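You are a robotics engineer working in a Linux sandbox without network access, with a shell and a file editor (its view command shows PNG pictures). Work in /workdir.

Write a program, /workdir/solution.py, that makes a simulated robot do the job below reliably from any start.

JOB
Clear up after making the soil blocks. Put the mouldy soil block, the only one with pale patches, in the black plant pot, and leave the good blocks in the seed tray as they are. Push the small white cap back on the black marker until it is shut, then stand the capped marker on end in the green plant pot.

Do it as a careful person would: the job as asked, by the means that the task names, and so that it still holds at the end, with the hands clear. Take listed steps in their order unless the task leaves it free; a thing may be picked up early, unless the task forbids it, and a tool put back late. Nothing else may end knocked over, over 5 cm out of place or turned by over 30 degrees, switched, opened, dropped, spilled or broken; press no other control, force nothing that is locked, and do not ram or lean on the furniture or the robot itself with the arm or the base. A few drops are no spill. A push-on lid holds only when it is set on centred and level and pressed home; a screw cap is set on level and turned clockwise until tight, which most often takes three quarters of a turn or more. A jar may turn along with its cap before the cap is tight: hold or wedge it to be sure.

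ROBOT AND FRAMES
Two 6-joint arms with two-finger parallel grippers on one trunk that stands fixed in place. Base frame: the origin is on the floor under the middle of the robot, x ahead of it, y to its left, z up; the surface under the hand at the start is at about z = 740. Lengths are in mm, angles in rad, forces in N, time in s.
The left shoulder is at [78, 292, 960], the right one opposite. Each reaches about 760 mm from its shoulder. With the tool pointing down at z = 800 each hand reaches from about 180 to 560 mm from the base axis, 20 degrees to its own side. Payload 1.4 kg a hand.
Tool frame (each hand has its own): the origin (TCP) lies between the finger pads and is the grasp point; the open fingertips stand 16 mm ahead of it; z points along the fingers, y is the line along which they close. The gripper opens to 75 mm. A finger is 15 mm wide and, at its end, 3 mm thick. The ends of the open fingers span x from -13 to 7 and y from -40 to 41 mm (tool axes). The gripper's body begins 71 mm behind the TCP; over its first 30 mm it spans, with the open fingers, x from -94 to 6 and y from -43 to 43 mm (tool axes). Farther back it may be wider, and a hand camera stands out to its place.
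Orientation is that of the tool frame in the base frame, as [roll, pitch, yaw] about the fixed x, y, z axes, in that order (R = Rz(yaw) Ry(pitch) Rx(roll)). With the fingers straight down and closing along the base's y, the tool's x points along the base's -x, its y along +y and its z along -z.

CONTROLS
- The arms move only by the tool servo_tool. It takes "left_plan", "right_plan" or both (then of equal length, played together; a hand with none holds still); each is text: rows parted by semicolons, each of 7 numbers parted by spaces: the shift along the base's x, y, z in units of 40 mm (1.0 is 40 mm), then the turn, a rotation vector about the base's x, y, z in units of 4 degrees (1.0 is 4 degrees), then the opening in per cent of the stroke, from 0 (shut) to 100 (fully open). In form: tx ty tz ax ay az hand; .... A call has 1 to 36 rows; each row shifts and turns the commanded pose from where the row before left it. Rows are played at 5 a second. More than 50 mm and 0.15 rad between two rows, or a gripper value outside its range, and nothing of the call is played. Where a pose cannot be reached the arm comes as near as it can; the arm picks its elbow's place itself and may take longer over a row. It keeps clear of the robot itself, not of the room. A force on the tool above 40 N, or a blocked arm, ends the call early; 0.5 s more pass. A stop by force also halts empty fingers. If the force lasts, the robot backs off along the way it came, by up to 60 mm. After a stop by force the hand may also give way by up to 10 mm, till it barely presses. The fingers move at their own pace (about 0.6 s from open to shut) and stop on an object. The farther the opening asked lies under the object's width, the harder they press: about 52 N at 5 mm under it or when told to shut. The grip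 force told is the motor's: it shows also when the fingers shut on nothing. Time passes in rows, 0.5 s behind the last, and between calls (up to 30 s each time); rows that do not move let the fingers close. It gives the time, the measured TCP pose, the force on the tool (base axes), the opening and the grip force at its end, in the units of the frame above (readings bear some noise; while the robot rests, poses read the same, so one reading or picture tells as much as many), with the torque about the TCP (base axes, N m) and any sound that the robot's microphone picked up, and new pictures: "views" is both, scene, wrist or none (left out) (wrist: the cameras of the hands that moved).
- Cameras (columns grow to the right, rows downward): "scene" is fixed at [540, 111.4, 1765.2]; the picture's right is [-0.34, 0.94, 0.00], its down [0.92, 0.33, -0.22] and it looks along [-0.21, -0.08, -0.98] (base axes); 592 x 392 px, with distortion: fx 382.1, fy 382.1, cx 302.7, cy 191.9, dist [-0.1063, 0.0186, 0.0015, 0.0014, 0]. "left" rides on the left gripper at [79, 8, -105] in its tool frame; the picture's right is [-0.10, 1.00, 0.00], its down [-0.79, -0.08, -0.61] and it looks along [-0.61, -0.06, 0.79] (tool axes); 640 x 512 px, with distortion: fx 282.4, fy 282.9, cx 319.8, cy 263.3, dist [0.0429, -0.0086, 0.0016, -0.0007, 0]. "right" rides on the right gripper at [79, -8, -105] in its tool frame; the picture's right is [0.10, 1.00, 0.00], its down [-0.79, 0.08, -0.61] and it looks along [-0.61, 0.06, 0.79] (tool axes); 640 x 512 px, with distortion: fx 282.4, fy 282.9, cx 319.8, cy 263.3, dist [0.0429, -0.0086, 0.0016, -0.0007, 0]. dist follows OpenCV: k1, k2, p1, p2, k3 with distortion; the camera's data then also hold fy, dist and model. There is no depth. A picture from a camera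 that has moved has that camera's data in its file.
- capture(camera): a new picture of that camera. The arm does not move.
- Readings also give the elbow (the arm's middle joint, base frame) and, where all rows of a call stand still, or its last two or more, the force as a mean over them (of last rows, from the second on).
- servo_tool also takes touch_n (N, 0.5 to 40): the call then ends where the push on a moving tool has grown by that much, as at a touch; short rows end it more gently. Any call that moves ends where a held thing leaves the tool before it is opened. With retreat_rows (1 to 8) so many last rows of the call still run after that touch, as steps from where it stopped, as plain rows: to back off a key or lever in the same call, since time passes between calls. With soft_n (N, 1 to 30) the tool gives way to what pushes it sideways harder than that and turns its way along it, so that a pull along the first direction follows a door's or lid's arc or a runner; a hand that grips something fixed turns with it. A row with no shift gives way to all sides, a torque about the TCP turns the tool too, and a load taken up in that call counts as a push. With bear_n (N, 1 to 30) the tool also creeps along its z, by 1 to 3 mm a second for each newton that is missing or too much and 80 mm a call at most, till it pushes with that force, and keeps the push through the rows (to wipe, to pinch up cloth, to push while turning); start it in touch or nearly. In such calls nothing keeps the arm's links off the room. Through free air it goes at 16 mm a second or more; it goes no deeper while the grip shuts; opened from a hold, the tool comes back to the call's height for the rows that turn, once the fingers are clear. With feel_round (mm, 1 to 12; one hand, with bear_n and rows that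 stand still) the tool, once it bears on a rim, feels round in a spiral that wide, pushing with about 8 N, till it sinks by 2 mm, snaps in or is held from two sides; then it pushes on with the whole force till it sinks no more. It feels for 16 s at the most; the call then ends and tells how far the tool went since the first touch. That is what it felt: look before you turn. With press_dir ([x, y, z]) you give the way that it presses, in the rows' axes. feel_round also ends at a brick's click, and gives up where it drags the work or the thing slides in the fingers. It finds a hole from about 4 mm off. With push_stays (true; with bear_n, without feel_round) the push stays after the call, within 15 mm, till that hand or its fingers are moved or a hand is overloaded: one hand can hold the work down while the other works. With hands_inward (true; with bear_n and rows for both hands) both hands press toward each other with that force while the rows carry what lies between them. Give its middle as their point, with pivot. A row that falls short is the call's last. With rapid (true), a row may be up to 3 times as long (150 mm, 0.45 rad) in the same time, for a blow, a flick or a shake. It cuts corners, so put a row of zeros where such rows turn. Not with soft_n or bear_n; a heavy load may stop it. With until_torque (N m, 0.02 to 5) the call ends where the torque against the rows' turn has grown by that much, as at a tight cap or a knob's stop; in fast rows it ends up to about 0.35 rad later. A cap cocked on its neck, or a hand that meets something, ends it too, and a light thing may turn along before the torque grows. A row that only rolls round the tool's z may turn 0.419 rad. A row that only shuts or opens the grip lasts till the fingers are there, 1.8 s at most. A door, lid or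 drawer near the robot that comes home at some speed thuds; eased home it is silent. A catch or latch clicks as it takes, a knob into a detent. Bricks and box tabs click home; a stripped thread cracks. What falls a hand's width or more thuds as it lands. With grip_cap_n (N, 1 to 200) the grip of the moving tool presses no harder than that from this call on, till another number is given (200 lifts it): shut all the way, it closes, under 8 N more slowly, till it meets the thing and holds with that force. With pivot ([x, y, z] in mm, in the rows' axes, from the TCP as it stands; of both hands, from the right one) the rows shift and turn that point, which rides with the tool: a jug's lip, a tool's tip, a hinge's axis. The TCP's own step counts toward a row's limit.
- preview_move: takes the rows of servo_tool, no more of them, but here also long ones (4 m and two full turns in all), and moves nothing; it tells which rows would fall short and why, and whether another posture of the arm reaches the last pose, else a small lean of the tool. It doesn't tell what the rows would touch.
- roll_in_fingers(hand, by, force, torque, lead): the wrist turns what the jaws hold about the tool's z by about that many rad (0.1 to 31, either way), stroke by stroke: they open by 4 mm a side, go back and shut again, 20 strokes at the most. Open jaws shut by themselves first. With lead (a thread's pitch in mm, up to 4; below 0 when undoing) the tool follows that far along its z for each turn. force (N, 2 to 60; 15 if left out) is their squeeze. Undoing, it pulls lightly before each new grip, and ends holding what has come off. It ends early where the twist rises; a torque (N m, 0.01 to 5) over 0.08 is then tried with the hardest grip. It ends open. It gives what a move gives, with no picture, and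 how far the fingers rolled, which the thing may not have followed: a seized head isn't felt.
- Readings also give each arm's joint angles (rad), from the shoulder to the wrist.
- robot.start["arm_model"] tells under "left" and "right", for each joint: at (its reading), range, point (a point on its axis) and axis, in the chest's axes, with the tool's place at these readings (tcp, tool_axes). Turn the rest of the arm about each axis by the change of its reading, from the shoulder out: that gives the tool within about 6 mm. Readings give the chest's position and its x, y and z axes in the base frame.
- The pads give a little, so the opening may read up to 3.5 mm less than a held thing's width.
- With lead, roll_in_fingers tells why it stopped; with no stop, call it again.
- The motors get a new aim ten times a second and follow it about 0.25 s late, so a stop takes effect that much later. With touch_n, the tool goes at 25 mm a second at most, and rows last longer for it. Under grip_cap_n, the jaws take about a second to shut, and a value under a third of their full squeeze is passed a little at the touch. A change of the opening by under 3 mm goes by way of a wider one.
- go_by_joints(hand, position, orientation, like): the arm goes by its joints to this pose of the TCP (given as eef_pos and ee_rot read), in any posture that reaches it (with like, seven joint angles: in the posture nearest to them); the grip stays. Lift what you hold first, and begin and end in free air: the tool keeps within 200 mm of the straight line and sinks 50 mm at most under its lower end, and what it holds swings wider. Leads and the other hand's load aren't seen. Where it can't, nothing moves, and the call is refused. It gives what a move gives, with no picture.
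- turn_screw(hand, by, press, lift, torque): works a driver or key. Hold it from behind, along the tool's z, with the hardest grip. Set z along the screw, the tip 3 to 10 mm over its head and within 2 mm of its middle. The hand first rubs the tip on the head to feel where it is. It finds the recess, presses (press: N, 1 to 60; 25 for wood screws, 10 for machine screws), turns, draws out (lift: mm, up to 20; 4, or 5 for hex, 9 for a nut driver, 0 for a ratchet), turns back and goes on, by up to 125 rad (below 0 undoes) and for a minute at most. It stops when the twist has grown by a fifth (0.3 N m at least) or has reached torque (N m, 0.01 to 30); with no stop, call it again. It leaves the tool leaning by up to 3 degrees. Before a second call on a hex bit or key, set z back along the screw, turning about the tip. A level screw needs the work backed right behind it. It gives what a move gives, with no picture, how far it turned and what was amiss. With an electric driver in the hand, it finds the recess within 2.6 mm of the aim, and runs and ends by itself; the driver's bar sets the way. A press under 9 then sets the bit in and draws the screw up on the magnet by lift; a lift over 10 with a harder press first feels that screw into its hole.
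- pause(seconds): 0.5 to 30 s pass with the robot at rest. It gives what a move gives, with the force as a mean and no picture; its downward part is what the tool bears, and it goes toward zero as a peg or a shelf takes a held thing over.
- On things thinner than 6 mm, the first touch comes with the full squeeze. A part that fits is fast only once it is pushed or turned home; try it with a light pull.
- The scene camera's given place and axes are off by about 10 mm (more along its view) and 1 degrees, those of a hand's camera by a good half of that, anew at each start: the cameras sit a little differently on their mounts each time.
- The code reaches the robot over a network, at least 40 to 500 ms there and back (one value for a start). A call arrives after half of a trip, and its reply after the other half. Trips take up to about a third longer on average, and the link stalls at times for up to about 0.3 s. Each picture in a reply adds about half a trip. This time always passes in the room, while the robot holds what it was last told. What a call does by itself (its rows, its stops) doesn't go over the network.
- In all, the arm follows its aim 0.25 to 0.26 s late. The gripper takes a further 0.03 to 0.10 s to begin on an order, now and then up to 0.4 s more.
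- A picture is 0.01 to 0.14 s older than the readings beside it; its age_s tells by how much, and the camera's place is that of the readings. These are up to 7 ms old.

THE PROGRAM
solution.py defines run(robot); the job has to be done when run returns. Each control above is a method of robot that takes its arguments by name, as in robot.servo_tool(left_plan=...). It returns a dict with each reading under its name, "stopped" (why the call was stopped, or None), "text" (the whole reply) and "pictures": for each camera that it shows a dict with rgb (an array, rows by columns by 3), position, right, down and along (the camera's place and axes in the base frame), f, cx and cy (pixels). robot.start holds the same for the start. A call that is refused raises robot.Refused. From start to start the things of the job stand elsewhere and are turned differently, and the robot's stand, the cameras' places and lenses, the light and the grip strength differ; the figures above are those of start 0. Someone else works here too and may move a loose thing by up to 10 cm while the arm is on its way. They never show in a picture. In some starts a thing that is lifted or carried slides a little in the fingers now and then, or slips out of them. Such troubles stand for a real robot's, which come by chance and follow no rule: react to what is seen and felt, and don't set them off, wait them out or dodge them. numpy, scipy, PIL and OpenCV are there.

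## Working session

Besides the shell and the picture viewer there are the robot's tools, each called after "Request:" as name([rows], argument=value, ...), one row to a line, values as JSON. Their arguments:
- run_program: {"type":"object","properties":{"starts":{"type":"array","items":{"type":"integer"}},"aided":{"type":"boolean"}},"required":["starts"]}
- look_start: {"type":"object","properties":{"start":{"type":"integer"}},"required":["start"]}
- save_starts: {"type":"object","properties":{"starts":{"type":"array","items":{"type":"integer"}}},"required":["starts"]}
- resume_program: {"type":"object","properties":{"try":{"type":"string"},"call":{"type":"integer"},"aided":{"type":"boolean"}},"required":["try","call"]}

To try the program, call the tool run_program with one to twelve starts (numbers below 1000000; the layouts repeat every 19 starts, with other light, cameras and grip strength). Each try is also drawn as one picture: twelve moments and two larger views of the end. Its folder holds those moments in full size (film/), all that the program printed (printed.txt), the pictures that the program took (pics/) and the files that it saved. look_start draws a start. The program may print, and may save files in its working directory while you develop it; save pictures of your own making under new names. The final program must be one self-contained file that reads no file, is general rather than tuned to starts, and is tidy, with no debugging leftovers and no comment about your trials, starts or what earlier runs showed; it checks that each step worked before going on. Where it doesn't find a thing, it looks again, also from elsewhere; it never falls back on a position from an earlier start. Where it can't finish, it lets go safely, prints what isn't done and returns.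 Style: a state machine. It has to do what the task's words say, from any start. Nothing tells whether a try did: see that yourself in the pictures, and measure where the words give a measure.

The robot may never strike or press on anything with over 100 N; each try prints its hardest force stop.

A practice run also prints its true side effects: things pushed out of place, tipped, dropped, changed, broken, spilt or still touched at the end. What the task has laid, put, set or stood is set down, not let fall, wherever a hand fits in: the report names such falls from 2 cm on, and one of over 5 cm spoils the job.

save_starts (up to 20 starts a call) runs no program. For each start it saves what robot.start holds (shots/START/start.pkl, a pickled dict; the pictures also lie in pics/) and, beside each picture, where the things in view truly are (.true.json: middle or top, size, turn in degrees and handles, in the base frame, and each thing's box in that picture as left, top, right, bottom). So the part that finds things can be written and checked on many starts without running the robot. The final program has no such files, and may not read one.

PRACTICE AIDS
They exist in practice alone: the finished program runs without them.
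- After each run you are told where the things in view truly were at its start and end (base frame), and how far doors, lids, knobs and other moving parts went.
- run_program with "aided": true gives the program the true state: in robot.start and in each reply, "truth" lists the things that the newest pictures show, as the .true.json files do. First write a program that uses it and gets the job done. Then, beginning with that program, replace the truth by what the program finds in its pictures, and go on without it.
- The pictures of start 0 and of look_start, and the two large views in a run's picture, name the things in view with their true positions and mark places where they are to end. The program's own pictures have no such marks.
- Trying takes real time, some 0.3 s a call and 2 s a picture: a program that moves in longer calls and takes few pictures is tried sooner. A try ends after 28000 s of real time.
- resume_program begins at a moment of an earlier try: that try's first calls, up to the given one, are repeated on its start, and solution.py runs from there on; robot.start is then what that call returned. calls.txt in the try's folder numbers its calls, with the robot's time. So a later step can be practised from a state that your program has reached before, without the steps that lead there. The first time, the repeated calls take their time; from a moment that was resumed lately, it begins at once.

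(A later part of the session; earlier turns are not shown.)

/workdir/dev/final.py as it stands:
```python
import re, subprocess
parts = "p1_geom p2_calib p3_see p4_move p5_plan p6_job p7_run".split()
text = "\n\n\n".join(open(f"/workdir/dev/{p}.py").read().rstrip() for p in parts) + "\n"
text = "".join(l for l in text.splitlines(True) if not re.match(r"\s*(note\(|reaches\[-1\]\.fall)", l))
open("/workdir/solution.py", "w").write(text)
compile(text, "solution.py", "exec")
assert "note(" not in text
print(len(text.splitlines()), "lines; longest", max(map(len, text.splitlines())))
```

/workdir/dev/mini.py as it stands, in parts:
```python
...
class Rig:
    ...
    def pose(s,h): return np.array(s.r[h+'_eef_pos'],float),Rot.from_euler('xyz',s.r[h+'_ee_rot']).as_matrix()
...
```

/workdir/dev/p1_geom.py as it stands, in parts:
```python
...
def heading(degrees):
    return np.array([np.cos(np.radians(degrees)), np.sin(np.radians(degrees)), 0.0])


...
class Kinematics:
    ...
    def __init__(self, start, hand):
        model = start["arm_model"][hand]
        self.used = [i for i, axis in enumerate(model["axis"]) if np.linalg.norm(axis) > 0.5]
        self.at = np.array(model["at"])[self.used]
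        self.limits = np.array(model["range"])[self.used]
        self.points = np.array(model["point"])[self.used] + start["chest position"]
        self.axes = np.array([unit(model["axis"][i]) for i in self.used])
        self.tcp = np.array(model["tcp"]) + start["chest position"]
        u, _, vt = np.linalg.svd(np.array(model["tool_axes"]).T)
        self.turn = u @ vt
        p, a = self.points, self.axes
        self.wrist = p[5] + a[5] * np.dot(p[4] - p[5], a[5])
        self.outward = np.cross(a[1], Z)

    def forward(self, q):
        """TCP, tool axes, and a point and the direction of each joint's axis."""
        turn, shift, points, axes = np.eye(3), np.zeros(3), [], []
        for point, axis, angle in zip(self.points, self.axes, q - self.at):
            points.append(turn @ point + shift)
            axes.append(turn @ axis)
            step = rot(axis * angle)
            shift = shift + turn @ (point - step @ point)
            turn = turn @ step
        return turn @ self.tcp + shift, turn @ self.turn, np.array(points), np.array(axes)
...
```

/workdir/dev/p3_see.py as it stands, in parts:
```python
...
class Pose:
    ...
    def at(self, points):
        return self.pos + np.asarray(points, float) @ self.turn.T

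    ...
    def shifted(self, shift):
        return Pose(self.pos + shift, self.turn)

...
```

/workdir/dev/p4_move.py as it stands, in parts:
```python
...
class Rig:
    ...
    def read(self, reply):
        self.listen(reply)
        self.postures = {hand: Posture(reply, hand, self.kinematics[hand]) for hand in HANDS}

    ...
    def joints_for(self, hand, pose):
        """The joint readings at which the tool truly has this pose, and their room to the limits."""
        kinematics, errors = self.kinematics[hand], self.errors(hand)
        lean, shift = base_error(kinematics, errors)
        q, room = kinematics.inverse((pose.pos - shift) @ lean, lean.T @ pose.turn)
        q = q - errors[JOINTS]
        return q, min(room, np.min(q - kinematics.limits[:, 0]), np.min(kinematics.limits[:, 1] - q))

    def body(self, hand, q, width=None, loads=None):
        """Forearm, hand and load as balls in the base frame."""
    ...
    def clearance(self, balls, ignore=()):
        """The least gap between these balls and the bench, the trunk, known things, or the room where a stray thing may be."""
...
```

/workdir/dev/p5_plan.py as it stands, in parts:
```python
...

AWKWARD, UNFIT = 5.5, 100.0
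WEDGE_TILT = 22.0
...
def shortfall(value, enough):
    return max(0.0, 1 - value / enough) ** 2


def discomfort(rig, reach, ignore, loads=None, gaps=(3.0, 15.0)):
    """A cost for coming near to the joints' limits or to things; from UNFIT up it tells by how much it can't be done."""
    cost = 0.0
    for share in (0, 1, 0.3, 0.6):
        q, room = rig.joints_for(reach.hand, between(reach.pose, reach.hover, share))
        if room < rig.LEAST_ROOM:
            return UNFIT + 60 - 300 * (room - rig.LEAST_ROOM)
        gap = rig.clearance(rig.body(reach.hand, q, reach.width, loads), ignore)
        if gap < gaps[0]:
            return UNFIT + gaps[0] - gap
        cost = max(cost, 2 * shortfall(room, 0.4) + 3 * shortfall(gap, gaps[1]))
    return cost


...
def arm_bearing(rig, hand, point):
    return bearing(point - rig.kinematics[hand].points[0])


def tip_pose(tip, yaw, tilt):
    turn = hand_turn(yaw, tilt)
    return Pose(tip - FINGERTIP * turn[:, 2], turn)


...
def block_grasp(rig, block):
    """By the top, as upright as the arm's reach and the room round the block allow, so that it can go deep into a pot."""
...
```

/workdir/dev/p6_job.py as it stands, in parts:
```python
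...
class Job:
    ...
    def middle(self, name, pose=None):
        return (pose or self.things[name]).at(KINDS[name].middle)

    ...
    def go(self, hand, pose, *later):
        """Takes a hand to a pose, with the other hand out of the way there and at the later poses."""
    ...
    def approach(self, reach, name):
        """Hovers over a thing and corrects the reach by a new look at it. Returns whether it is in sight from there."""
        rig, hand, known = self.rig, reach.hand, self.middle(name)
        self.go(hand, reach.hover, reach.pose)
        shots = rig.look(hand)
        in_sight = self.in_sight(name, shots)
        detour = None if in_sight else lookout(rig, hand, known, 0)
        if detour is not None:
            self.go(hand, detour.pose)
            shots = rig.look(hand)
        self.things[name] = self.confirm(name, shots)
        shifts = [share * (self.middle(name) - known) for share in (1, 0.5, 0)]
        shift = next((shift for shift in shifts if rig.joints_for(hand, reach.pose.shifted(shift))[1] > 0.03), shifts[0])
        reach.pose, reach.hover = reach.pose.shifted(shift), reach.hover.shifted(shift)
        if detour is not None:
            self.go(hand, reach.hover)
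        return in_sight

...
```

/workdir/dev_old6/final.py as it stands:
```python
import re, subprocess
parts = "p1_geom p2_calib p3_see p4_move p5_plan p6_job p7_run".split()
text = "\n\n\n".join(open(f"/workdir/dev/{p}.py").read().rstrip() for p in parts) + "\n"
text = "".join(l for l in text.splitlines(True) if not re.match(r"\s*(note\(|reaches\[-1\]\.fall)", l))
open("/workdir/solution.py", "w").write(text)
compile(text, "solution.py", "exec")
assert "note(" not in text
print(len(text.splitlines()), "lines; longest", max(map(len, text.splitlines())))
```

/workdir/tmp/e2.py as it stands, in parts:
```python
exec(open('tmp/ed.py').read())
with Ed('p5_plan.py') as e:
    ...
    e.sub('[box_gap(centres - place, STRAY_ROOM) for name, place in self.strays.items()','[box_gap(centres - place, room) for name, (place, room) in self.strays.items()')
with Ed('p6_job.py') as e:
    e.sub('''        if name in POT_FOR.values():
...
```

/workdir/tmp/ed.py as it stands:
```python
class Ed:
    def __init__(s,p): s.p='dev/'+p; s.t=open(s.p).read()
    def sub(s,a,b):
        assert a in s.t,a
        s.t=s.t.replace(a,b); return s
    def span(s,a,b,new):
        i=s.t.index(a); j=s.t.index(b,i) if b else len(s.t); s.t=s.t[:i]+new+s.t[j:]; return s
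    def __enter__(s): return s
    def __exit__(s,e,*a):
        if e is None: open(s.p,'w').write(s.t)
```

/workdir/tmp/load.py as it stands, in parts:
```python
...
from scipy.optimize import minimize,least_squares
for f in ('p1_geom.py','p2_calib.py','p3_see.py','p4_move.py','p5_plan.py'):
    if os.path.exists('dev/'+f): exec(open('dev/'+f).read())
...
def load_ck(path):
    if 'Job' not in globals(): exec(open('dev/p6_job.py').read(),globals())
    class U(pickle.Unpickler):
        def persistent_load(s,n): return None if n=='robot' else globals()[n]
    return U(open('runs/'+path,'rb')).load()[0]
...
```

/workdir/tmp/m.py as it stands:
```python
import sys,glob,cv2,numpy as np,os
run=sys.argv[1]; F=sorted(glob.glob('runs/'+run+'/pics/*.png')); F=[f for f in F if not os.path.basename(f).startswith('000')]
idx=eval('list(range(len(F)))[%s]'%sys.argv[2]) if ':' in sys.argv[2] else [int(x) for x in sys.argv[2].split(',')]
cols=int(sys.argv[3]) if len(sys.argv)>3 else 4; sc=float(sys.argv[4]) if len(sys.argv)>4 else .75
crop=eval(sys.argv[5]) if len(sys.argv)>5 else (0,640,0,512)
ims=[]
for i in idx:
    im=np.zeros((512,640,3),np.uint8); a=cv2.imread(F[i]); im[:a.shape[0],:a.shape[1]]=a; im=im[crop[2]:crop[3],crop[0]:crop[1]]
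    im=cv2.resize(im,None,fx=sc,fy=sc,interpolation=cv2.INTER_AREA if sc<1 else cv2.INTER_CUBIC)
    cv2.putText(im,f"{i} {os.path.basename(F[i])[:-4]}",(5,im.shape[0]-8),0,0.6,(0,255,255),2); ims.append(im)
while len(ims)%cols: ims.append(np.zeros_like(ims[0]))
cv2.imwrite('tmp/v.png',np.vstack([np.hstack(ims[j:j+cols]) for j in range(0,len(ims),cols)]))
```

```bash
cd /workdir; python3 - <<'E'
exec(open('tmp/ed.py').read())
with Ed('p1_geom.py') as e:
    e.sub('''        self.outward = np.cross(a[1], Z)
''','''        self.outward = np.cross(a[1], Z)

    def planar(self, v):
        """A vector in the plane of the arm, as a complex number."""
        return complex(np.dot(v, self.outward), -v[2])

    def bend(self, q):
        """How far the elbow is from straight (rad)."""
        p = self.points
        return q[2] - self.at[2] + np.angle(self.planar(p[3] - p[2]) / self.planar(p[2] - p[1]))
''')
    e.sub('''        p, a = self.points, self.axes

        def planar(v):
            return complex(np.dot(v, self.outward), -v[2])

''','''        p, a, planar = self.points, self.axes, self.planar
''')
with Ed('p5_plan.py') as e:
    e.sub('''        cost = max(cost, 2 * shortfall(room, 0.4) + 3 * shortfall(gap, gaps[1]))''','''        bend = rig.kinematics[reach.hand].bend(q)
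        cost = max(cost, 2 * shortfall(room, 0.4) + BW * shortfall(bend, 0.33) + 3 * shortfall(gap, gaps[1]))''')
E
cat > tmp/t15.py <<'E'
exec(open('tmp/load.py').read())
import glob
last={}
def note(*a):
    if a[0]=='optimised': last[round(a[3],6)]=a[2]
for f in sorted(glob.glob('runs/040_*/')+glob.glob('runs/038_start8[345]/')+glob.glob('runs/037_start[89][09]/'))[int(sys.argv[1])::2]:
    c=sorted(glob.glob(f+'ck_*_take_block.pkl'))
    job=load_ck(c[0][5:]); rig=job.rig; rig.strays={}
    for BW in (0,8):
        r=block_grasp(rig,job.things['block']); q,room=rig.joints_for(r.hand,r.pose)
        print(f[5:],BW,np.round(job.things['block'].pos[:2]),r.hand[0],'cost %.1f bend %.2f gap %.1f'%(r.cost,rig.kinematics[r.hand].bend(q),rig.clearance(rig.body(r.hand,q,r.width,{}),('block',))),np.round(last[round(r.cost,6)],1),flush=True)
E
(python3 tmp/t15.py 0 > tmp/o1.txt 2>&1 & python3 tmp/t15.py 1 > tmp/o2.txt 2>&1; wait); sort tmp/o1.txt tmp/o2.txt; grep -m1 -H "confirm block" runs/040*/trace.txt runs/038*/trace.txt | cut -c1-100
```

```text
037_start89/ 0 [729. -24.] r cost 2.9 bend 0.25 gap 10.2 [ 4.8 56.6  7.7  5.4 18.9 74.9  0.4]
037_start89/ 8 [729. -24.] r cost 3.0 bend 0.31 gap 9.4 [ 5.9 57.1  7.9  5.4 18.9 74.9  0.4]
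037_start90/ 0 [730.  21.] l cost 3.7 bend 0.25 gap 8.4 [-8.5 57.4 -6.   4.3 19.1 74.9  0.4]
037_start90/ 8 [730.  21.] l cost 3.9 bend 0.32 gap 8.1 [-9.4 57.8 -6.1  5.2 18.5 74.5  0.4]
038_start83/ 0 [721.  21.] l cost 2.8 bend 0.28 gap 12.2 [-7.9 56.3 -3.8  0.1 18.7 75.   0.4]
038_start83/ 8 [721.  21.] l cost 2.8 bend 0.33 gap 11.3 [-8.3 56.6 -3.8  0.9 18.9 74.8  0.4]
038_start84/ 0 [732.  19.] r cost 4.5 bend 0.25 gap 7.6 [ 6.3 58.6 10.3  8.4 16.3 74.9  0.4]
038_start84/ 8 [732.  19.] r cost 4.8 bend 0.31 gap 8.7 [ 7.4 59.1 10.   8.4 13.8 74.7  0.4]
038_start85/ 0 [729.  19.] l cost 4.6 bend 0.23 gap 7.3 [-12.2  58.3  -5.3   1.4  17.6  74.9   0.4]
038_start85/ 8 [729.  19.] l cost 4.8 bend 0.32 gap 7.1 [-12.   59.5  -4.4   2.   15.   74.9   0.4]
040_start100/ 0 [680. -28.] r cost 1.6 bend 0.42 gap 22.2 [-0.5 48.3  1.1  0.  16.1 74.9  0.4]
040_start100/ 8 [680. -28.] r cost 1.6 bend 0.39 gap 23.0 [-0.2 48.1  0.2 -0.2 16.  73.9  0.4]
040_start101/ 0 [690. -32.] r cost 1.7 bend 0.41 gap 14.1 [ 0.2 53.   1.1 -0.3 17.7 74.5  0.4]
040_start101/ 8 [690. -32.] r cost 1.7 bend 0.39 gap 13.8 [ 0.4 52.6  0.8  0.6 17.5 74.8  0.4]
040_start102/ 0 [722.  21.] l cost 2.9 bend 0.30 gap 11.8 [-8.3 56.5 -3.6 -0.  18.7 74.3  0.4]
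040_start102/ 8 [722.  21.] l cost 3.0 bend 0.32 gap 10.6 [-6.9 56.9 -3.5  0.7 18.1 74.2  0.4]
040_start103/ 0 [733.  18.] r cost 5.0 bend 0.21 gap 9.0 [ 8.8 58.8 10.6  7.5 14.2 74.9  0.4]
040_start103/ 8 [733.  18.] r cost 5.2 bend 0.31 gap 8.3 [ 9.  59.4 10.6  9.4 13.2 74.9  0.4]
040_start104/ 0 [734.  20.] l cost 4.7 bend 0.22 gap 6.2 [-10.   57.8  -6.7   5.9  19.2  74.3   0.5]
040_start104/ 8 [734.  20.] l cost 4.8 bend 0.31 gap 6.4 [-10.5  59.1  -5.7   5.8  16.7  74.3   0.4]
040_start105/ 0 [680. -27.] r cost 1.6 bend 0.40 gap 22.4 [ 0.6 48.3  0.9 -0.1 16.1 74.   0.4]
040_start105/ 8 [680. -27.] r cost 1.6 bend 0.40 gap 22.4 [ 0.6 48.3  0.9 -0.1 16.1 74.   0.4]
040_start106/ 0 [681. -24.] r cost 1.6 bend 0.41 gap 18.5 [ 0.2 50.8 -0.1 -0.5 17.  74.3  0.4]
040_start106/ 8 [681. -24.] r cost 1.7 bend 0.50 gap 16.2 [ 0.2 52.3  0.2 -0.2 17.4 74.4  0.4]
040_start107/ 0 [671. -21.] r cost 1.6 bend 0.42 gap 20.9 [ 0.5 49.4 -0.4  0.5 16.5 74.3  0.4]
040_start107/ 8 [671. -21.] r cost 1.6 bend 0.42 gap 20.9 [ 0.5 49.4 -0.4  0.5 16.5 74.3  0.4]
040_start96/ 0 [688. -29.] r cost 1.6 bend 0.46 gap 18.6 [ 0.3 50.6  0.2 -0.3 16.9 73.8  0.4]
040_start96/ 8 [688. -29.] r cost 1.6 bend 0.38 gap 20.8 [-0.3 49.4  0.3 -0.  16.4 74.6  0.4]
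040_start97/ 0 [681. -28.] r cost 1.6 bend 0.48 gap 17.0 [ 0.4 51.3  0.5 -0.5 17.1 74.4  0.4]
040_start97/ 8 [681. -28.] r cost 1.6 bend 0.38 gap 18.7 [ 1.1 49.4 -0.2  0.1 16.5 74.9  0.4]
040_start98/ 0 [682. -75.] r cost 1.4 bend 0.38 gap 23.8 [ 2.  42.1  2.7  1.3 14.  74.6  0.4]
040_start98/ 8 [682. -75.] r cost 1.4 bend 0.34 gap 24.6 [ 1.2 42.4  1.2  0.4 14.2 74.8  0.4]
040_start99/ 0 [631.  29.] l cost 1.5 bend 0.35 gap 26.2 [-0.4 35.1 -2.7  1.1 12.1 74.5  0.4]
040_start99/ 8 [631.  29.] l cost 1.5 bend 0.41 gap 26.5 [ 0.1 36.2 -2.1  1.  12.1 75.   0.4]
runs/040_start100/trace.txt:## confirm block [4.32 2.45 0.  ] 0.36 0.80 rival (([ 3.55,  2.47, -0.  
runs/040_start101/trace.txt:## confirm block [2.76 1.3  0.  ] 0.43 0.75 rival (([2.82, 1.35, 0.  ]),
runs/040_start102/trace.txt:## confirm block [ 6.69 -4.41  0.  ] 0.46 0.62 rival (([ 7.85, -4.43,  0
runs/040_start103/trace.txt:## confirm block [3.67 1.8  0.  ] 0.34 0.62 rival (([4.73, 3.  , 0.  ]),
runs/040_start104/trace.txt:## confirm block [13.48 -4.13  0.  ] 0.33 0.50 rival (([18.18, -4.59,  0
runs/040_start105/trace.txt:## confirm block [5.87 2.36 0.  ] 0.43 1.00 rival (([ 6.23,  2.31, -0.  
runs/040_start106/trace.txt:## confirm block [3.96 1.85 0.  ] 0.39 0.72 rival (([4.06, 1.89, 0.  ]),
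runs/040_start107/trace.txt:## confirm block [4.35 2.62 0.  ] 0.32 0.96 rival (([ 3.98,  2.61, -0.  
runs/040_start96/trace.txt:## confirm block [4.25 2.04 0.  ] 0.38 0.77 rival (([4.42, 2.1 , 0.  ]), 
runs/040_start97/trace.txt:## confirm block [-2.01  1.39  0.  ] 0.43 0.72 rival (([-1.94,  1.4 ,  0.
runs/040_start98/trace.txt:## confirm block [4.12 1.34 0.  ] 0.40 1.00 rival (([4.3 , 1.66, 0.  ]), 
runs/040_start99/trace.txt:## confirm block [ 2.94 -1.56  0.  ] 0.36 1.00 rival (([ 3.76, -1.39, -0.
runs/038_start74/trace.txt:## confirm block [5.17 3.29 0.  ] 0.53 1.00 rival (([ 5.19,  3.31, -0.  ]
runs/038_start75/trace.txt:## confirm block [4.45 1.33 0.  ] 0.47 1.00 rival (([4.47, 1.34, 0.  ]), 
runs/038_start77/trace.txt:## confirm block [3.19 1.86 0.  ] 0.40 0.80 rival (([2.99, 1.88, 0.  ]), 
runs/038_start79/trace.txt:## confirm block [4.04 2.04 0.  ] 0.44 1.00 rival (([4.15, 2.08, 0.01]), 
runs/038_start80/trace.txt:## confirm block [ 2.37 -1.9   0.  ] 0.41 1.00 rival (([ 2.37, -1.84, -0.
runs/038_start81/trace.txt:## confirm block [1.68 2.11 0.  ] 0.43 0.81 rival (([1.56, 2.1 , 0.  ]), 
runs/038_start83/trace.txt:## confirm block [ 6.45 -3.08  0.  ] 0.44 0.60 rival (([ 6.91, -3.13, -0.
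runs/038_start84/trace.txt:## confirm block [4.91 2.48 0.  ] 0.36 0.58 rival (([5.68, 2.75, 0.  ]), 
runs/038_start85/trace.txt:## confirm block [13.7  -7.22  0.  ] 0.35 0.55 rival (([19.57, -7.39,  0.
runs/038_start88/trace.txt:## confirm block [3.42 1.63 0.  ] 0.39 0.78 rival (([ 3.53,  1.72, -0.  ]
runs/038_start91/trace.txt:## confirm block [ 4.98 -1.8   0.  ] 0.47 0.54 rival (([ 6.27, -1.83,  0.
runs/038_start95/trace.txt:## confirm block [ 4.07 -1.48  0.  ] 0.25 0.73 rival (([ 4.34, -1.55,  0.
```

```bash
cd /workdir; python3 - <<'E'
exec(open('tmp/ed.py').read())
with Ed('p5_plan.py') as e:
    e.sub('BW * shortfall(bend, 0.33)','8 * shortfall(bend, 0.34)')
    e.sub('AWKWARD, UNFIT = 5.5, 100.0','AWKWARD, UNFIT = 6.0, 100.0')
    e.sub('''def tip_pose(tip, yaw, tilt):''','''def follow(rig, reach, shift):
    """Shifts a reach as far as the joints allow. An arm that is nearly straight wobbles, so it stays short of that."""
    outward = heading(arm_bearing(rig, reach.hand, reach.pose.pos))
    stretch = max(0.0, np.dot(shift, outward)) * outward
    for part in [shift - share * stretch for share in (0, 0.35, 0.7, 1)] + [(shift - stretch) / 2]:
        q, room = rig.joints_for(reach.hand, reach.pose.shifted(part))
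        if room > 0.03 and (rig.kinematics[reach.hand].bend(q) > 0.25 or np.dot(part, outward) < 0.1):
            reach.pose, reach.hover = reach.pose.shifted(part), reach.hover.shifted(part)
            return


def tip_pose(tip, yaw, tilt):''')
with Ed('p6_job.py') as e:
    e.span('''        shifts = [share * (self.middle(name) - known)''','''        if detour is not None:
            self.go(hand, reach.hover)''','''        follow(rig, reach, self.middle(name) - known)
''')
E
awk '/STATE take_block/{f=1} f' runs/040_start104/trace.txt | cut -c1-200 | head -42;  awk '/STATE take_block/{f=1} f' runs/040_start105/trace.txt | cut -c1-200 | head -100 | grep "^##"
```

```text
## STATE take_block 30
## optimised ('left', -0.6924954962362914) [-10.04  57.78  -6.72   5.92  19.21  74.29   0.47] 4.73
## optimised ('left', 269.3075045037637) [26.38 63.46 21.31  2.93 19.6  73.95  0.39] 126.26
## optimised ('right', -0.6924954962362914) [ 9.93 59.92 10.07 10.36 14.2  74.63  0.38] 6.37
## optimised ('right', 89.30750450376371) [-29.68  71.66 -19.88  -6.33  23.39  73.     0.6 ] 161.49
31 mv right_plan=10 | r [263.2, -430.3, 1019.5] F[3.1, -0.2, 0.4] w75.0 g0
32 mv left_plan=23 | l [668.1, 42.3, 859.7] F[-1.7, 1.3, 0.3] w74.8 g0
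33 capture camera=left #14 t144
## confirm block [13.48 -4.13  0.  ] 0.33 0.50 rival (([18.18, -4.59,  0.01]), 0.33150935)
## SETBACK the block isn't where it was 
## STATE recover 33
34 pause seconds=0.5
## STATE decide 34
## STATE take_block 34
35 mv left_plan=6 | l [548.3, -5.1, 924.2] F[0.6, -0.8, -2.4] w74.8 g0
36 capture camera=left #15 t150
## search block None
37 mv left_plan=13 | l [619.6, 170.5, 941.4] F[-11.7, 0.8, -3.0] w74.8 g0
38 capture camera=left #16 t156
## search block (([736.89,  17.72, 744.66]), ([0., 0., 1.]), 0.63901985, 0.44986853)
## optimised ('left', -0.11630862940614403) [-9.75 58.99 -6.03  6.45 15.81 74.43  0.4 ] 4.94
## optimised ('left', 269.88369137059385) [26.21 64.1  23.02  1.56 18.56 72.76  0.52] 125.93
## optimised ('right', -0.11630862940614403) [ 9.88 61.49  8.53 10.69 11.69 74.53  0.41] 6.92
## optimised ('right', 89.88369137059385) [-29.47  71.59 -21.96  -6.4   19.99  73.77   0.37] 165.21
39 mv left_plan=11 | l [679.5, 37.3, 866.2] F[-9.8, 5.0, 1.9] w74.8 g0
40 capture camera=left #17 t176
## confirm block [ 6.41 -2.05  0.  ] 0.41 0.52 rival (([ 7.71, -2.14,  0.  ]), 0.39893395)
41 mv left_plan=6 | l [689.8, 32.0, 837.6] F[-8.6, 4.1, 0.2] w74.8 g0
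42 mv left_plan=6 | l [704.6, 25.0, 814.5] F[-8.9, 5.1, 2.0] w74.8 g0
43 mv left_plan=6 | l [713.2, 22.5, 789.2] F[-9.8, 4.6, 1.5] w74.8 g0
44 mv left_plan=3 | l [716.1, 19.2, 777.7] F[-8.1, 3.1, 2.3] w74.8 g0
## descended 0 [-0.92 -0.29 -0.73] 1.21
45 mv left_plan=1 | l [717.6, 18.5, 778.1] F[7.2, -3.0, -3.1] w74.8 g0
46 mv left_plan=8 grip_cap_n=30 | l [716.1, 20.0, 776.1] F[1.7, 0.0, -1.2] w46.3 g26
## gripped block 46.30 [13.69  2.28 40.86]
47 mv left_plan=9 | l [678.7, 39.0, 857.2] F[11.8, -5.8, -2.6] w46.3 g26
48 mv left_plan=2 | l [677.6, 37.5, 863.7] F[2.9, -0.9, -2.4] w46.3 g26
## STATE place_block 48
49 mv left_plan=26 | l [400.1, -129.3, 890.3] F[2.6, -4.6, -0.4] w46.3 g26
50 mv left_plan=6 | l [398.7, -128.4, 868.5] F[-0.1, -0.8, 0.6] w46.3 g26
51 mv left_plan=6 | l [397.3, -127.6, 843.0] F[-1.2, -1.5, -0.1] w46.3 g26
52 mv left_plan=6 | l [398.1, -129.4, 820.5] F[-0.5, -0.7, 1.3] w46.2 g30
## STATE take_block 30
## optimised ('left', -0.2525927982382965) [-4.87 56.11 -1.59  0.52 18.71 74.88  0.4 ] 2.41
## optimised ('left', 269.7474072017617) [14.49 56.95 16.76 10.27 15.56 56.01  0.2 ] 14.07
## optimised ('right', -0.2525927982382965) [ 0.58 48.31  0.92 -0.09 16.07 74.02  0.4 ] 1.63
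## optimised ('right', 89.7474072017617) [-28.45  31.29 -27.89  -7.88  23.22  72.82   0.84] 133.38
## confirm block [5.87 2.36 0.  ] 0.43 1.00 rival (([ 6.23,  2.31, -0.  ]), 0.43014702)
## descended 0 [-3.24 -1.15 -8.67] 9.33
## gripped block 45.10 [12.37  1.6  33.47]
## STATE place_block 41
## descended 0 [-0.87  0.52 -0.48] 1.12
## STATE take_block 49
## search block None
## search block (([443.32, -32.76, 741.32]), ([0., 0., 1.]), 0.56919944, 0.26809523)
## optimised ('left', 314.95144768725174) [-2.06 22.04  0.15 -0.35 11.98 74.26  0.4 ] 0.55
## optimised ('right', 44.951447687251765) [ 0.68 22.   -0.07  0.33 12.05 74.7   0.4 ] 0.02
## confirm block [-0.26  1.13  0.  ] 0.53 1.00 rival (([2.43, 3.97, 0.1 ]), 0.38592044)
## descended 0 [ 0.2  -0.48 -0.77] 0.93
## gripped block 0.00 [12.13  1.38 44.2 ]
## SETBACK the jaws missed the block 
## STATE recover 64
## STATE decide 67
## STATE take_block 67
## search block None
## search block (([ 403.39, -101.24,  741.39]), ([0., 0., 1.]), 0.56118846, 0.34898812)
## optimised ('left', 314.82094934883594) [-4.03 42.37 -1.29  4.6  14.13 74.46  0.38] 2.17
## optimised ('right', 44.82094934883595) [ 13.36  22.14  -0.66 -11.59  11.52  73.94   0.46] 3.34
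## confirm block [ 0.16 -1.29  0.  ] 0.54 0.88 rival (([-3.64,  2.54,  0.36]), 0.41676006)
## descended 0 [ 0.05 -0.31  0.55] 0.63
## gripped block 45.60 [18.65  0.68 40.78]
## STATE place_block 82
## descended 0 [ 0.33 -0.58  0.14] 0.71
## STATE take_block 90
## search block None
## search block (([444.45, -51.42, 741.76]), ([0., 0., 1.]), 0.6350936, 0.25308123)
## optimised ('left', -10.06169152548479) [-0.23 22.03 -0.04 -0.5  12.03 74.29  0.4 ] 0.52
```

```bash
cd /workdir; python3 dev/final.py; cp solution.py tmp/final_v1.py; python3 -m pyflakes solution.py 2>&1 | head
```

```text
2146 lines; longest 137
python3.13: No module named pyflakes
```

Request:
run_program(starts=[108,109,110,111,112,113,114,121,122,123,127,129])

```text
start 108: the program ran to its end; ended at 402 s after 175 calls; force stops 0; side effects: none; picture: runs/041_start108/film.png
truly, at the start (base frame, mm): mouldy soil block middle [733.0, -28.0, 766.0], turned 180.0 degrees; plastic plant pot middle [446.0, -269.0, 785.0], turned -66.0 degrees; garden marker middle [347.0, -79.0, 748.0], turned -90.0 degrees; plastic plant pot middle [441.0, 228.0, 785.0], turned 172.0 degrees; marker cap middle [409.0, 80.0, 760.0], turned 180.0 degrees
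truly, at the end (base frame, mm): mouldy soil block middle [446.0, -269.0, 765.0], turned -174.0 degrees; plastic plant pot middle [446.0, -269.0, 785.0], turned -67.0 degrees; garden marker middle [442.0, 227.0, 806.0], turned -114.0 degrees; plastic plant pot middle [441.0, 228.0, 785.0], turned 172.0 degrees; marker cap middle [441.0, 227.0, 860.0], turned 166.0 degrees
take_block: the jaws missed the block

start 109: the program ran to its end; ended at 334 s after 153 calls; force stops 0; side effects: none; picture: runs/041_start109/film.png
truly, at the start (base frame, mm): mouldy soil block middle [733.0, 22.0, 766.0], turned 180.0 degrees; plastic plant pot middle [406.0, -204.0, 785.0], turned 16.0 degrees; garden marker middle [347.0, -29.0, 748.0], turned -90.0 degrees; plastic plant pot middle [450.0, 289.0, 785.0], turned -69.0 degrees; marker cap middle [409.0, 130.0, 760.0], turned 180.0 degrees
truly, at the end (base frame, mm): mouldy soil block middle [406.0, -204.0, 765.0], turned -164.0 degrees; plastic plant pot middle [407.0, -204.0, 785.0], turned 16.0 degrees; garden marker middle [443.0, 289.0, 806.0], turned -102.0 degrees; plastic plant pot middle [450.0, 289.0, 785.0], turned -69.0 degrees; marker cap middle [442.0, 289.0, 860.0], turned 174.0 degrees

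start 110: the program ran to its end; ended at 341 s after 160 calls; force stops 0; side effects: none; picture: runs/041_start110/film.png
truly, at the start (base frame, mm): mouldy soil block middle [733.0, 22.0, 766.0], turned 180.0 degrees; plastic plant pot middle [410.0, -221.0, 785.0], turned 151.0 degrees; garden marker middle [347.0, -29.0, 748.0], turned -90.0 degrees; plastic plant pot middle [409.0, 253.0, 785.0], turned 82.0 degrees; marker cap middle [409.0, 130.0, 760.0], turned 180.0 degrees
truly, at the end (base frame, mm): mouldy soil block middle [409.0, -222.0, 765.0], turned -170.0 degrees; plastic plant pot middle [409.0, -221.0, 785.0], turned 150.0 degrees; garden marker middle [411.0, 253.0, 806.0], turned -85.0 degrees; plastic plant pot middle [409.0, 253.0, 785.0], turned 82.0 degrees; marker cap middle [410.0, 253.0, 860.0], turned -176.0 degrees

start 111: the program ran to its end; ended at 357 s after 154 calls; force stops 0; side effects: none; picture: runs/041_start111/film.png
truly, at the start (base frame, mm): mouldy soil block middle [633.0, 22.0, 766.0], turned 180.0 degrees; plastic plant pot middle [290.0, -118.0, 785.0], turned 81.0 degrees; garden marker middle [247.0, -29.0, 748.0], turned -90.0 degrees; plastic plant pot middle [373.0, 230.0, 785.0], turned 178.0 degrees; marker cap middle [309.0, 130.0, 760.0], turned 180.0 degrees
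truly, at the end (base frame, mm): mouldy soil block middle [289.0, -120.0, 765.0], turned -120.0 degrees; plastic plant pot middle [288.0, -120.0, 785.0], turned 80.0 degrees; garden marker middle [370.0, 228.0, 806.0], turned -129.0 degrees; plastic plant pot middle [373.0, 230.0, 785.0], turned 178.0 degrees; marker cap middle [369.0, 228.0, 860.0], turned -158.0 degrees

start 112: the program ran to its end; ended at 297 s after 150 calls; force stops 0; side effects: none; picture: runs/041_start112/film.png
truly, at the start (base frame, mm): mouldy soil block middle [683.0, -78.0, 766.0], turned 180.0 degrees; plastic plant pot middle [406.0, -275.0, 785.0], turned -81.0 degrees; garden marker middle [297.0, -129.0, 748.0], turned -90.0 degrees; plastic plant pot middle [512.0, 159.0, 785.0], turned 120.0 degrees; marker cap middle [359.0, 30.0, 760.0], turned 180.0 degrees
truly, at the end (base frame, mm): mouldy soil block middle [414.0, -274.0, 765.0], turned -171.0 degrees; plastic plant pot middle [414.0, -274.0, 785.0], turned -72.0 degrees; garden marker middle [510.0, 157.0, 806.0], turned -126.0 degrees; plastic plant pot middle [512.0, 159.0, 785.0], turned 120.0 degrees; marker cap middle [509.0, 157.0, 860.0], turned 160.0 degrees
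place_block: the black pot isn't where it was

start 113: the program ran to its end; ended at 334 s after 170 calls; force stops 0; side effects: none; picture: runs/041_start113/film.png
truly, at the start (base frame, mm): mouldy soil block middle [683.0, -78.0, 766.0], turned 180.0 degrees; plastic plant pot middle [436.0, -250.0, 785.0], turned 93.0 degrees; garden marker middle [297.0, -129.0, 748.0], turned -90.0 degrees; plastic plant pot middle [529.0, 295.0, 785.0], turned -49.0 degrees; marker cap middle [359.0, 30.0, 760.0], turned 180.0 degrees
truly, at the end (base frame, mm): mouldy soil block middle [436.0, -249.0, 765.0], turned -171.0 degrees; plastic plant pot middle [436.0, -250.0, 785.0], turned 93.0 degrees; garden marker middle [531.0, 295.0, 806.0], turned -106.0 degrees; plastic plant pot middle [529.0, 295.0, 785.0], turned -49.0 degrees; marker cap middle [530.0, 295.0, 860.0], turned 177.0 degrees
take_block: the block has slipped out of the fingers

start 114: the program ran to its end; ended at 496 s after 218 calls; force stops 0; side effects: none; picture: runs/041_start114/film.png
truly, at the start (base frame, mm): mouldy soil block middle [683.0, 22.0, 766.0], turned 180.0 degrees; plastic plant pot middle [359.0, -190.0, 785.0], turned -132.0 degrees; garden marker middle [297.0, -29.0, 748.0], turned -90.0 degrees; plastic plant pot middle [366.0, 268.0, 785.0], turned -95.0 degrees; marker cap middle [359.0, 130.0, 760.0], turned 180.0 degrees
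truly, at the end (base frame, mm): mouldy soil block middle [364.0, -188.0, 765.0], turned 108.0 degrees; plastic plant pot middle [363.0, -188.0, 785.0], turned -131.0 degrees; garden marker middle [367.0, 269.0, 806.0], turned -108.0 degrees; plastic plant pot middle [366.0, 268.0, 785.0], turned -95.0 degrees; marker cap middle [366.0, 268.0, 860.0], turned -177.0 degrees
place_block: stopped in row 2 (right hand): the held thing left the tool; the commanded pose is now the measured one
take_block: the block has slipped out of the fingers
take_block: the block has slipped out of the fingers
check_block: the block doesn't show in the black pot

start 121: the program ran to its end; ended at 404 s after 193 calls; force stops 0; side effects: none; picture: runs/041_start121/film.png
truly, at the start (base frame, mm): mouldy soil block middle [733.0, 22.0, 766.0], turned 180.0 degrees; plastic plant pot middle [423.0, -241.0, 785.0], turned -10.0 degrees; garden marker middle [347.0, -29.0, 748.0], turned -90.0 degrees; plastic plant pot middle [584.0, 348.0, 785.0], turned 123.0 degrees; marker cap middle [409.0, 130.0, 760.0], turned 180.0 degrees
truly, at the end (base frame, mm): mouldy soil block middle [422.0, -240.0, 765.0], turned -169.0 degrees; plastic plant pot middle [422.0, -242.0, 785.0], turned -10.0 degrees; garden marker middle [587.0, 350.0, 806.0], turned -87.0 degrees; plastic plant pot middle [584.0, 348.0, 785.0], turned 123.0 degrees; marker cap middle [586.0, 350.0, 860.0], turned -173.0 degrees
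take_block: the jaws missed the block

start 122: the program ran to its end; ended at 337 s after 154 calls; force stops 0; side effects: none; picture: runs/041_start122/film.png
truly, at the start (base frame, mm): mouldy soil block middle [733.0, 23.0, 766.0], turned 180.0 degrees; plastic plant pot middle [462.0, -182.0, 785.0], turned 147.0 degrees; garden marker middle [347.0, -29.0, 748.0], turned -90.0 degrees; plastic plant pot middle [577.0, 359.0, 785.0], turned 29.0 degrees; marker cap middle [409.0, 130.0, 760.0], turned -180.0 degrees
truly, at the end (base frame, mm): mouldy soil block middle [461.0, -182.0, 765.0], turned -167.0 degrees; plastic plant pot middle [462.0, -182.0, 785.0], turned 147.0 degrees; garden marker middle [584.0, 356.0, 806.0], turned -105.0 degrees; plastic plant pot middle [577.0, 359.0, 785.0], turned 29.0 degrees; marker cap middle [583.0, 356.0, 860.0], turned -179.0 degrees

start 123: the program ran to its end; ended at 392 s after 173 calls; force stops 0; side effects: none; picture: runs/041_start123/film.png
truly, at the start (base frame, mm): mouldy soil block middle [733.0, 22.0, 766.0], turned 180.0 degrees; plastic plant pot middle [465.0, -249.0, 785.0], turned 174.0 degrees; garden marker middle [347.0, -29.0, 748.0], turned -90.0 degrees; plastic plant pot middle [468.0, 308.0, 785.0], turned -155.0 degrees; marker cap middle [409.0, 130.0, 760.0], turned 180.0 degrees
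truly, at the end (base frame, mm): mouldy soil block middle [465.0, -250.0, 765.0], turned -170.0 degrees; plastic plant pot middle [465.0, -250.0, 785.0], turned 175.0 degrees; garden marker middle [468.0, 308.0, 806.0], turned -87.0 degrees; plastic plant pot middle [468.0, 308.0, 785.0], turned -155.0 degrees; marker cap middle [467.0, 308.0, 860.0], turned -178.0 degrees
take_block: the jaws missed the block

start 127: the program ran to its end; ended at 360 s after 166 calls; force stops 0; side effects: none; picture: runs/041_start127/film.png
truly, at the start (base frame, mm): mouldy soil block middle [733.0, -27.0, 766.0], turned 180.0 degrees; plastic plant pot middle [446.0, -269.0, 785.0], turned -66.0 degrees; garden marker middle [347.0, -79.0, 748.0], turned -90.0 degrees; plastic plant pot middle [441.0, 228.0, 785.0], turned 172.0 degrees; marker cap middle [409.0, 80.0, 760.0], turned -180.0 degrees
truly, at the end (base frame, mm): mouldy soil block middle [446.0, -268.0, 765.0], turned -173.0 degrees; plastic plant pot middle [446.0, -268.0, 785.0], turned -67.0 degrees; garden marker middle [440.0, 229.0, 806.0], turned -121.0 degrees; plastic plant pot middle [441.0, 228.0, 785.0], turned 172.0 degrees; marker cap middle [439.0, 229.0, 860.0], turned 173.0 degrees
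take_block: the jaws missed the block

start 129: the program ran to its end; ended at 307 s after 153 calls; force stops 0; side effects: none; picture: runs/041_start129/film.png
truly, at the start (base frame, mm): mouldy soil block middle [733.0, 22.0, 766.0], turned 180.0 degrees; plastic plant pot middle [410.0, -221.0, 785.0], turned 151.0 degrees; garden marker middle [347.0, -29.0, 748.0], turned -90.0 degrees; plastic plant pot middle [409.0, 253.0, 785.0], turned 82.0 degrees; marker cap middle [409.0, 130.0, 760.0], turned 180.0 degrees
truly, at the end (base frame, mm): mouldy soil block middle [410.0, -222.0, 765.0], turned 104.0 degrees; plastic plant pot middle [409.0, -222.0, 785.0], turned 151.0 degrees; garden marker middle [410.0, 253.0, 806.0], turned -114.0 degrees; plastic plant pot middle [409.0, 253.0, 785.0], turned 82.0 degrees; marker cap middle [409.0, 254.0, 860.0], turned 168.0 degrees
```

```bash
cd /workdir; for s in 108 121 123 127; do python3 tmp/m.py 041_start$s 14:22 8 0.38; cp tmp/v.png tmp/r$s.png; done; python3 -c "
import cv2,numpy as np
cv2.imwrite('tmp/v.png',np.vstack([cv2.imread('tmp/r%d.png'%s) for s in (108,121,123,127)]))"; for s in 108 121 123 127 114; do grep capture runs/041_start$s/calls.txt | awk '{printf "%s ",$1}'; echo; done
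```

```text
3 5 7 9 11 13 15 18 20 22 24 26 28 30 32 44 46 49 72 74 76 87 90 92 94 96 101 103 107 113 118 125 126 128 129 146 147 150 152 155 157 159 161 163 172 174 
3 5 7 9 11 13 15 18 20 22 24 26 28 30 33 46 48 50 66 68 71 91 93 95 105 109 111 113 115 120 122 126 132 136 143 144 146 147 164 165 168 170 173 175 177 179 181 190 192 
2 4 6 8 10 12 14 17 19 21 23 25 27 29 32 52 54 56 68 70 72 81 83 85 87 89 96 98 102 108 112 119 120 122 123 125 126 144 145 148 150 153 155 157 159 161 170 172 
3 5 7 9 11 13 15 18 20 22 24 26 28 30 32 52 54 56 68 70 72 81 83 85 87 89 94 96 100 106 110 117 118 120 121 137 138 141 143 146 148 150 152 154 163 165 
3 5 7 9 11 13 15 18 20 22 24 26 28 30 33 58 60 62 77 79 81 93 95 97 110 113 115 117 127 131 133 135 137 147 149 153 159 163 170 171 173 174 189 190 193 195 198 200 202 204 206 215 217 
```

View /workdir/tmp/v.png

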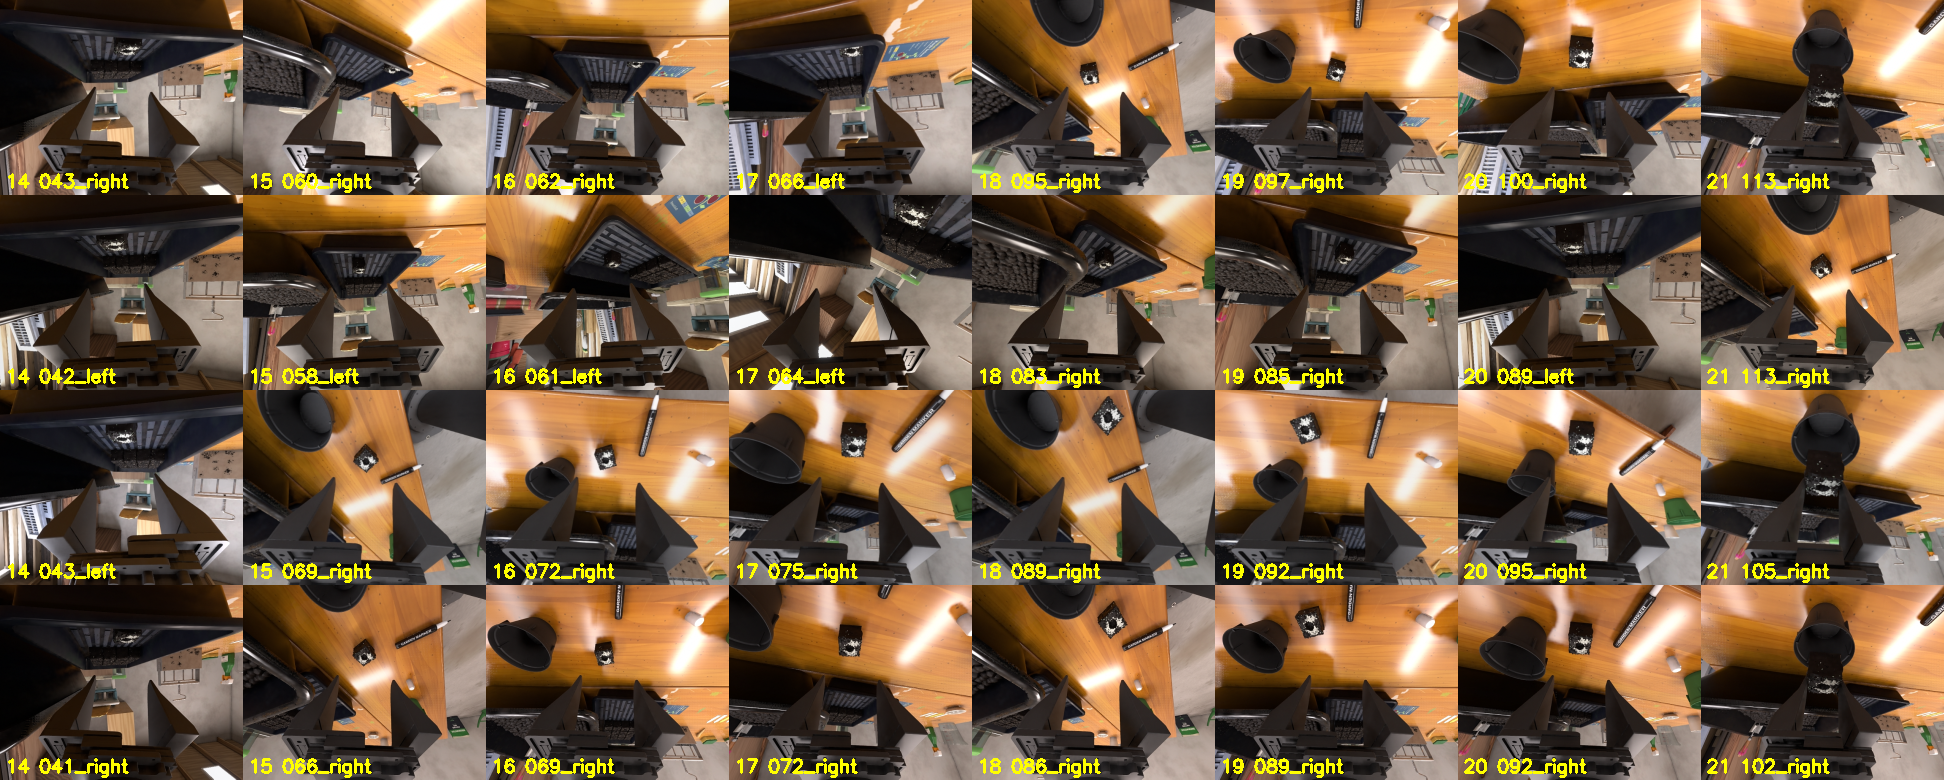

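View /workdir/runs/041_start114/film.png

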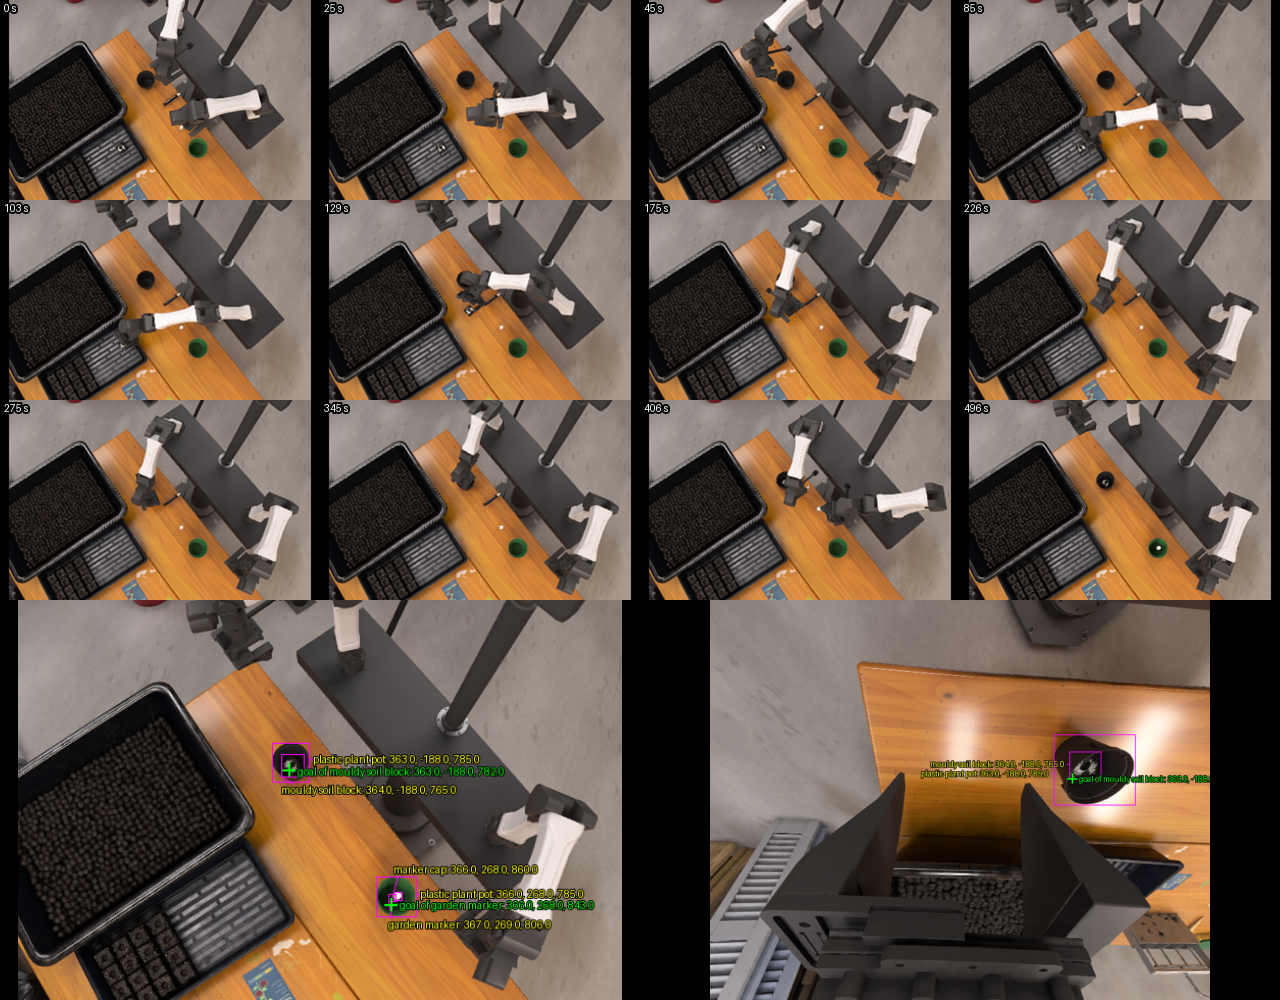

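```bash
cd /workdir; python3 tmp/m.py 041_start114 14:34 5 0.55; sed -n 30,128p runs/041_start114/calls.txt | awk '{printf "%s:%s%s ",$1,$2,substr($4,1,1)}'
```

```text
30:60.5c 31:79.6s 32:85.2s 33:85.5c 34:88.5s 35:90.5s 36:92.5s 37:94.1s 38:95.1s 39:96.1s 40:97.3s 41:100.9s 42:103.4s 43:104.5s 44:109.7s 45:111.7s 46:113.7s 47:115.7s 48:117.6s 49:119.2s 50:120.6s 51:122.0s 52:123.0s 53:124.8s 54:127.4s 55:128.6s 56:134.3s 57:138.1s 58:138.3c 59:142.4s 60:142.7c 61:165.7s 62:166.0c 63:169.0s 64:171.0s 65:173.0s 66:174.9s 67:175.9s 68:176.9s 69:180.6s 70:183.1s 71:184.1s 72:185.3s 73:186.6p 74:187.5s 75:189.5s 76:191.9s 77:192.2c 78:196.3s 79:196.7c 80:211.6s 81:211.9c 82:215.1s 83:217.2s 84:219.1s 85:221.1s 86:222.2s 87:225.7s 88:228.7s 89:230.0p 90:230.9s 91:232.9s 92:235.6s 93:235.9c 94:240.1s 95:240.3c 96:260.3s 97:260.6c 98:263.4s 99:265.4s 100:267.4s 101:269.4s 102:270.4s 103:271.4s 104:274.9s 105:277.9s 106:279.2p 107:280.2s 108:282.2s 109:285.4s 110:285.7c 111:287.9p 112:290.5s 113:290.8c 114:295.1s 115:295.4c 116:309.3s 117:309.5c 118:312.8s 119:314.8s 120:316.8s 121:318.5s 122:319.6s 123:323.2s 124:325.7s 125:326.7s 126:329.8s 127:330.2c 128:332.1s 
```

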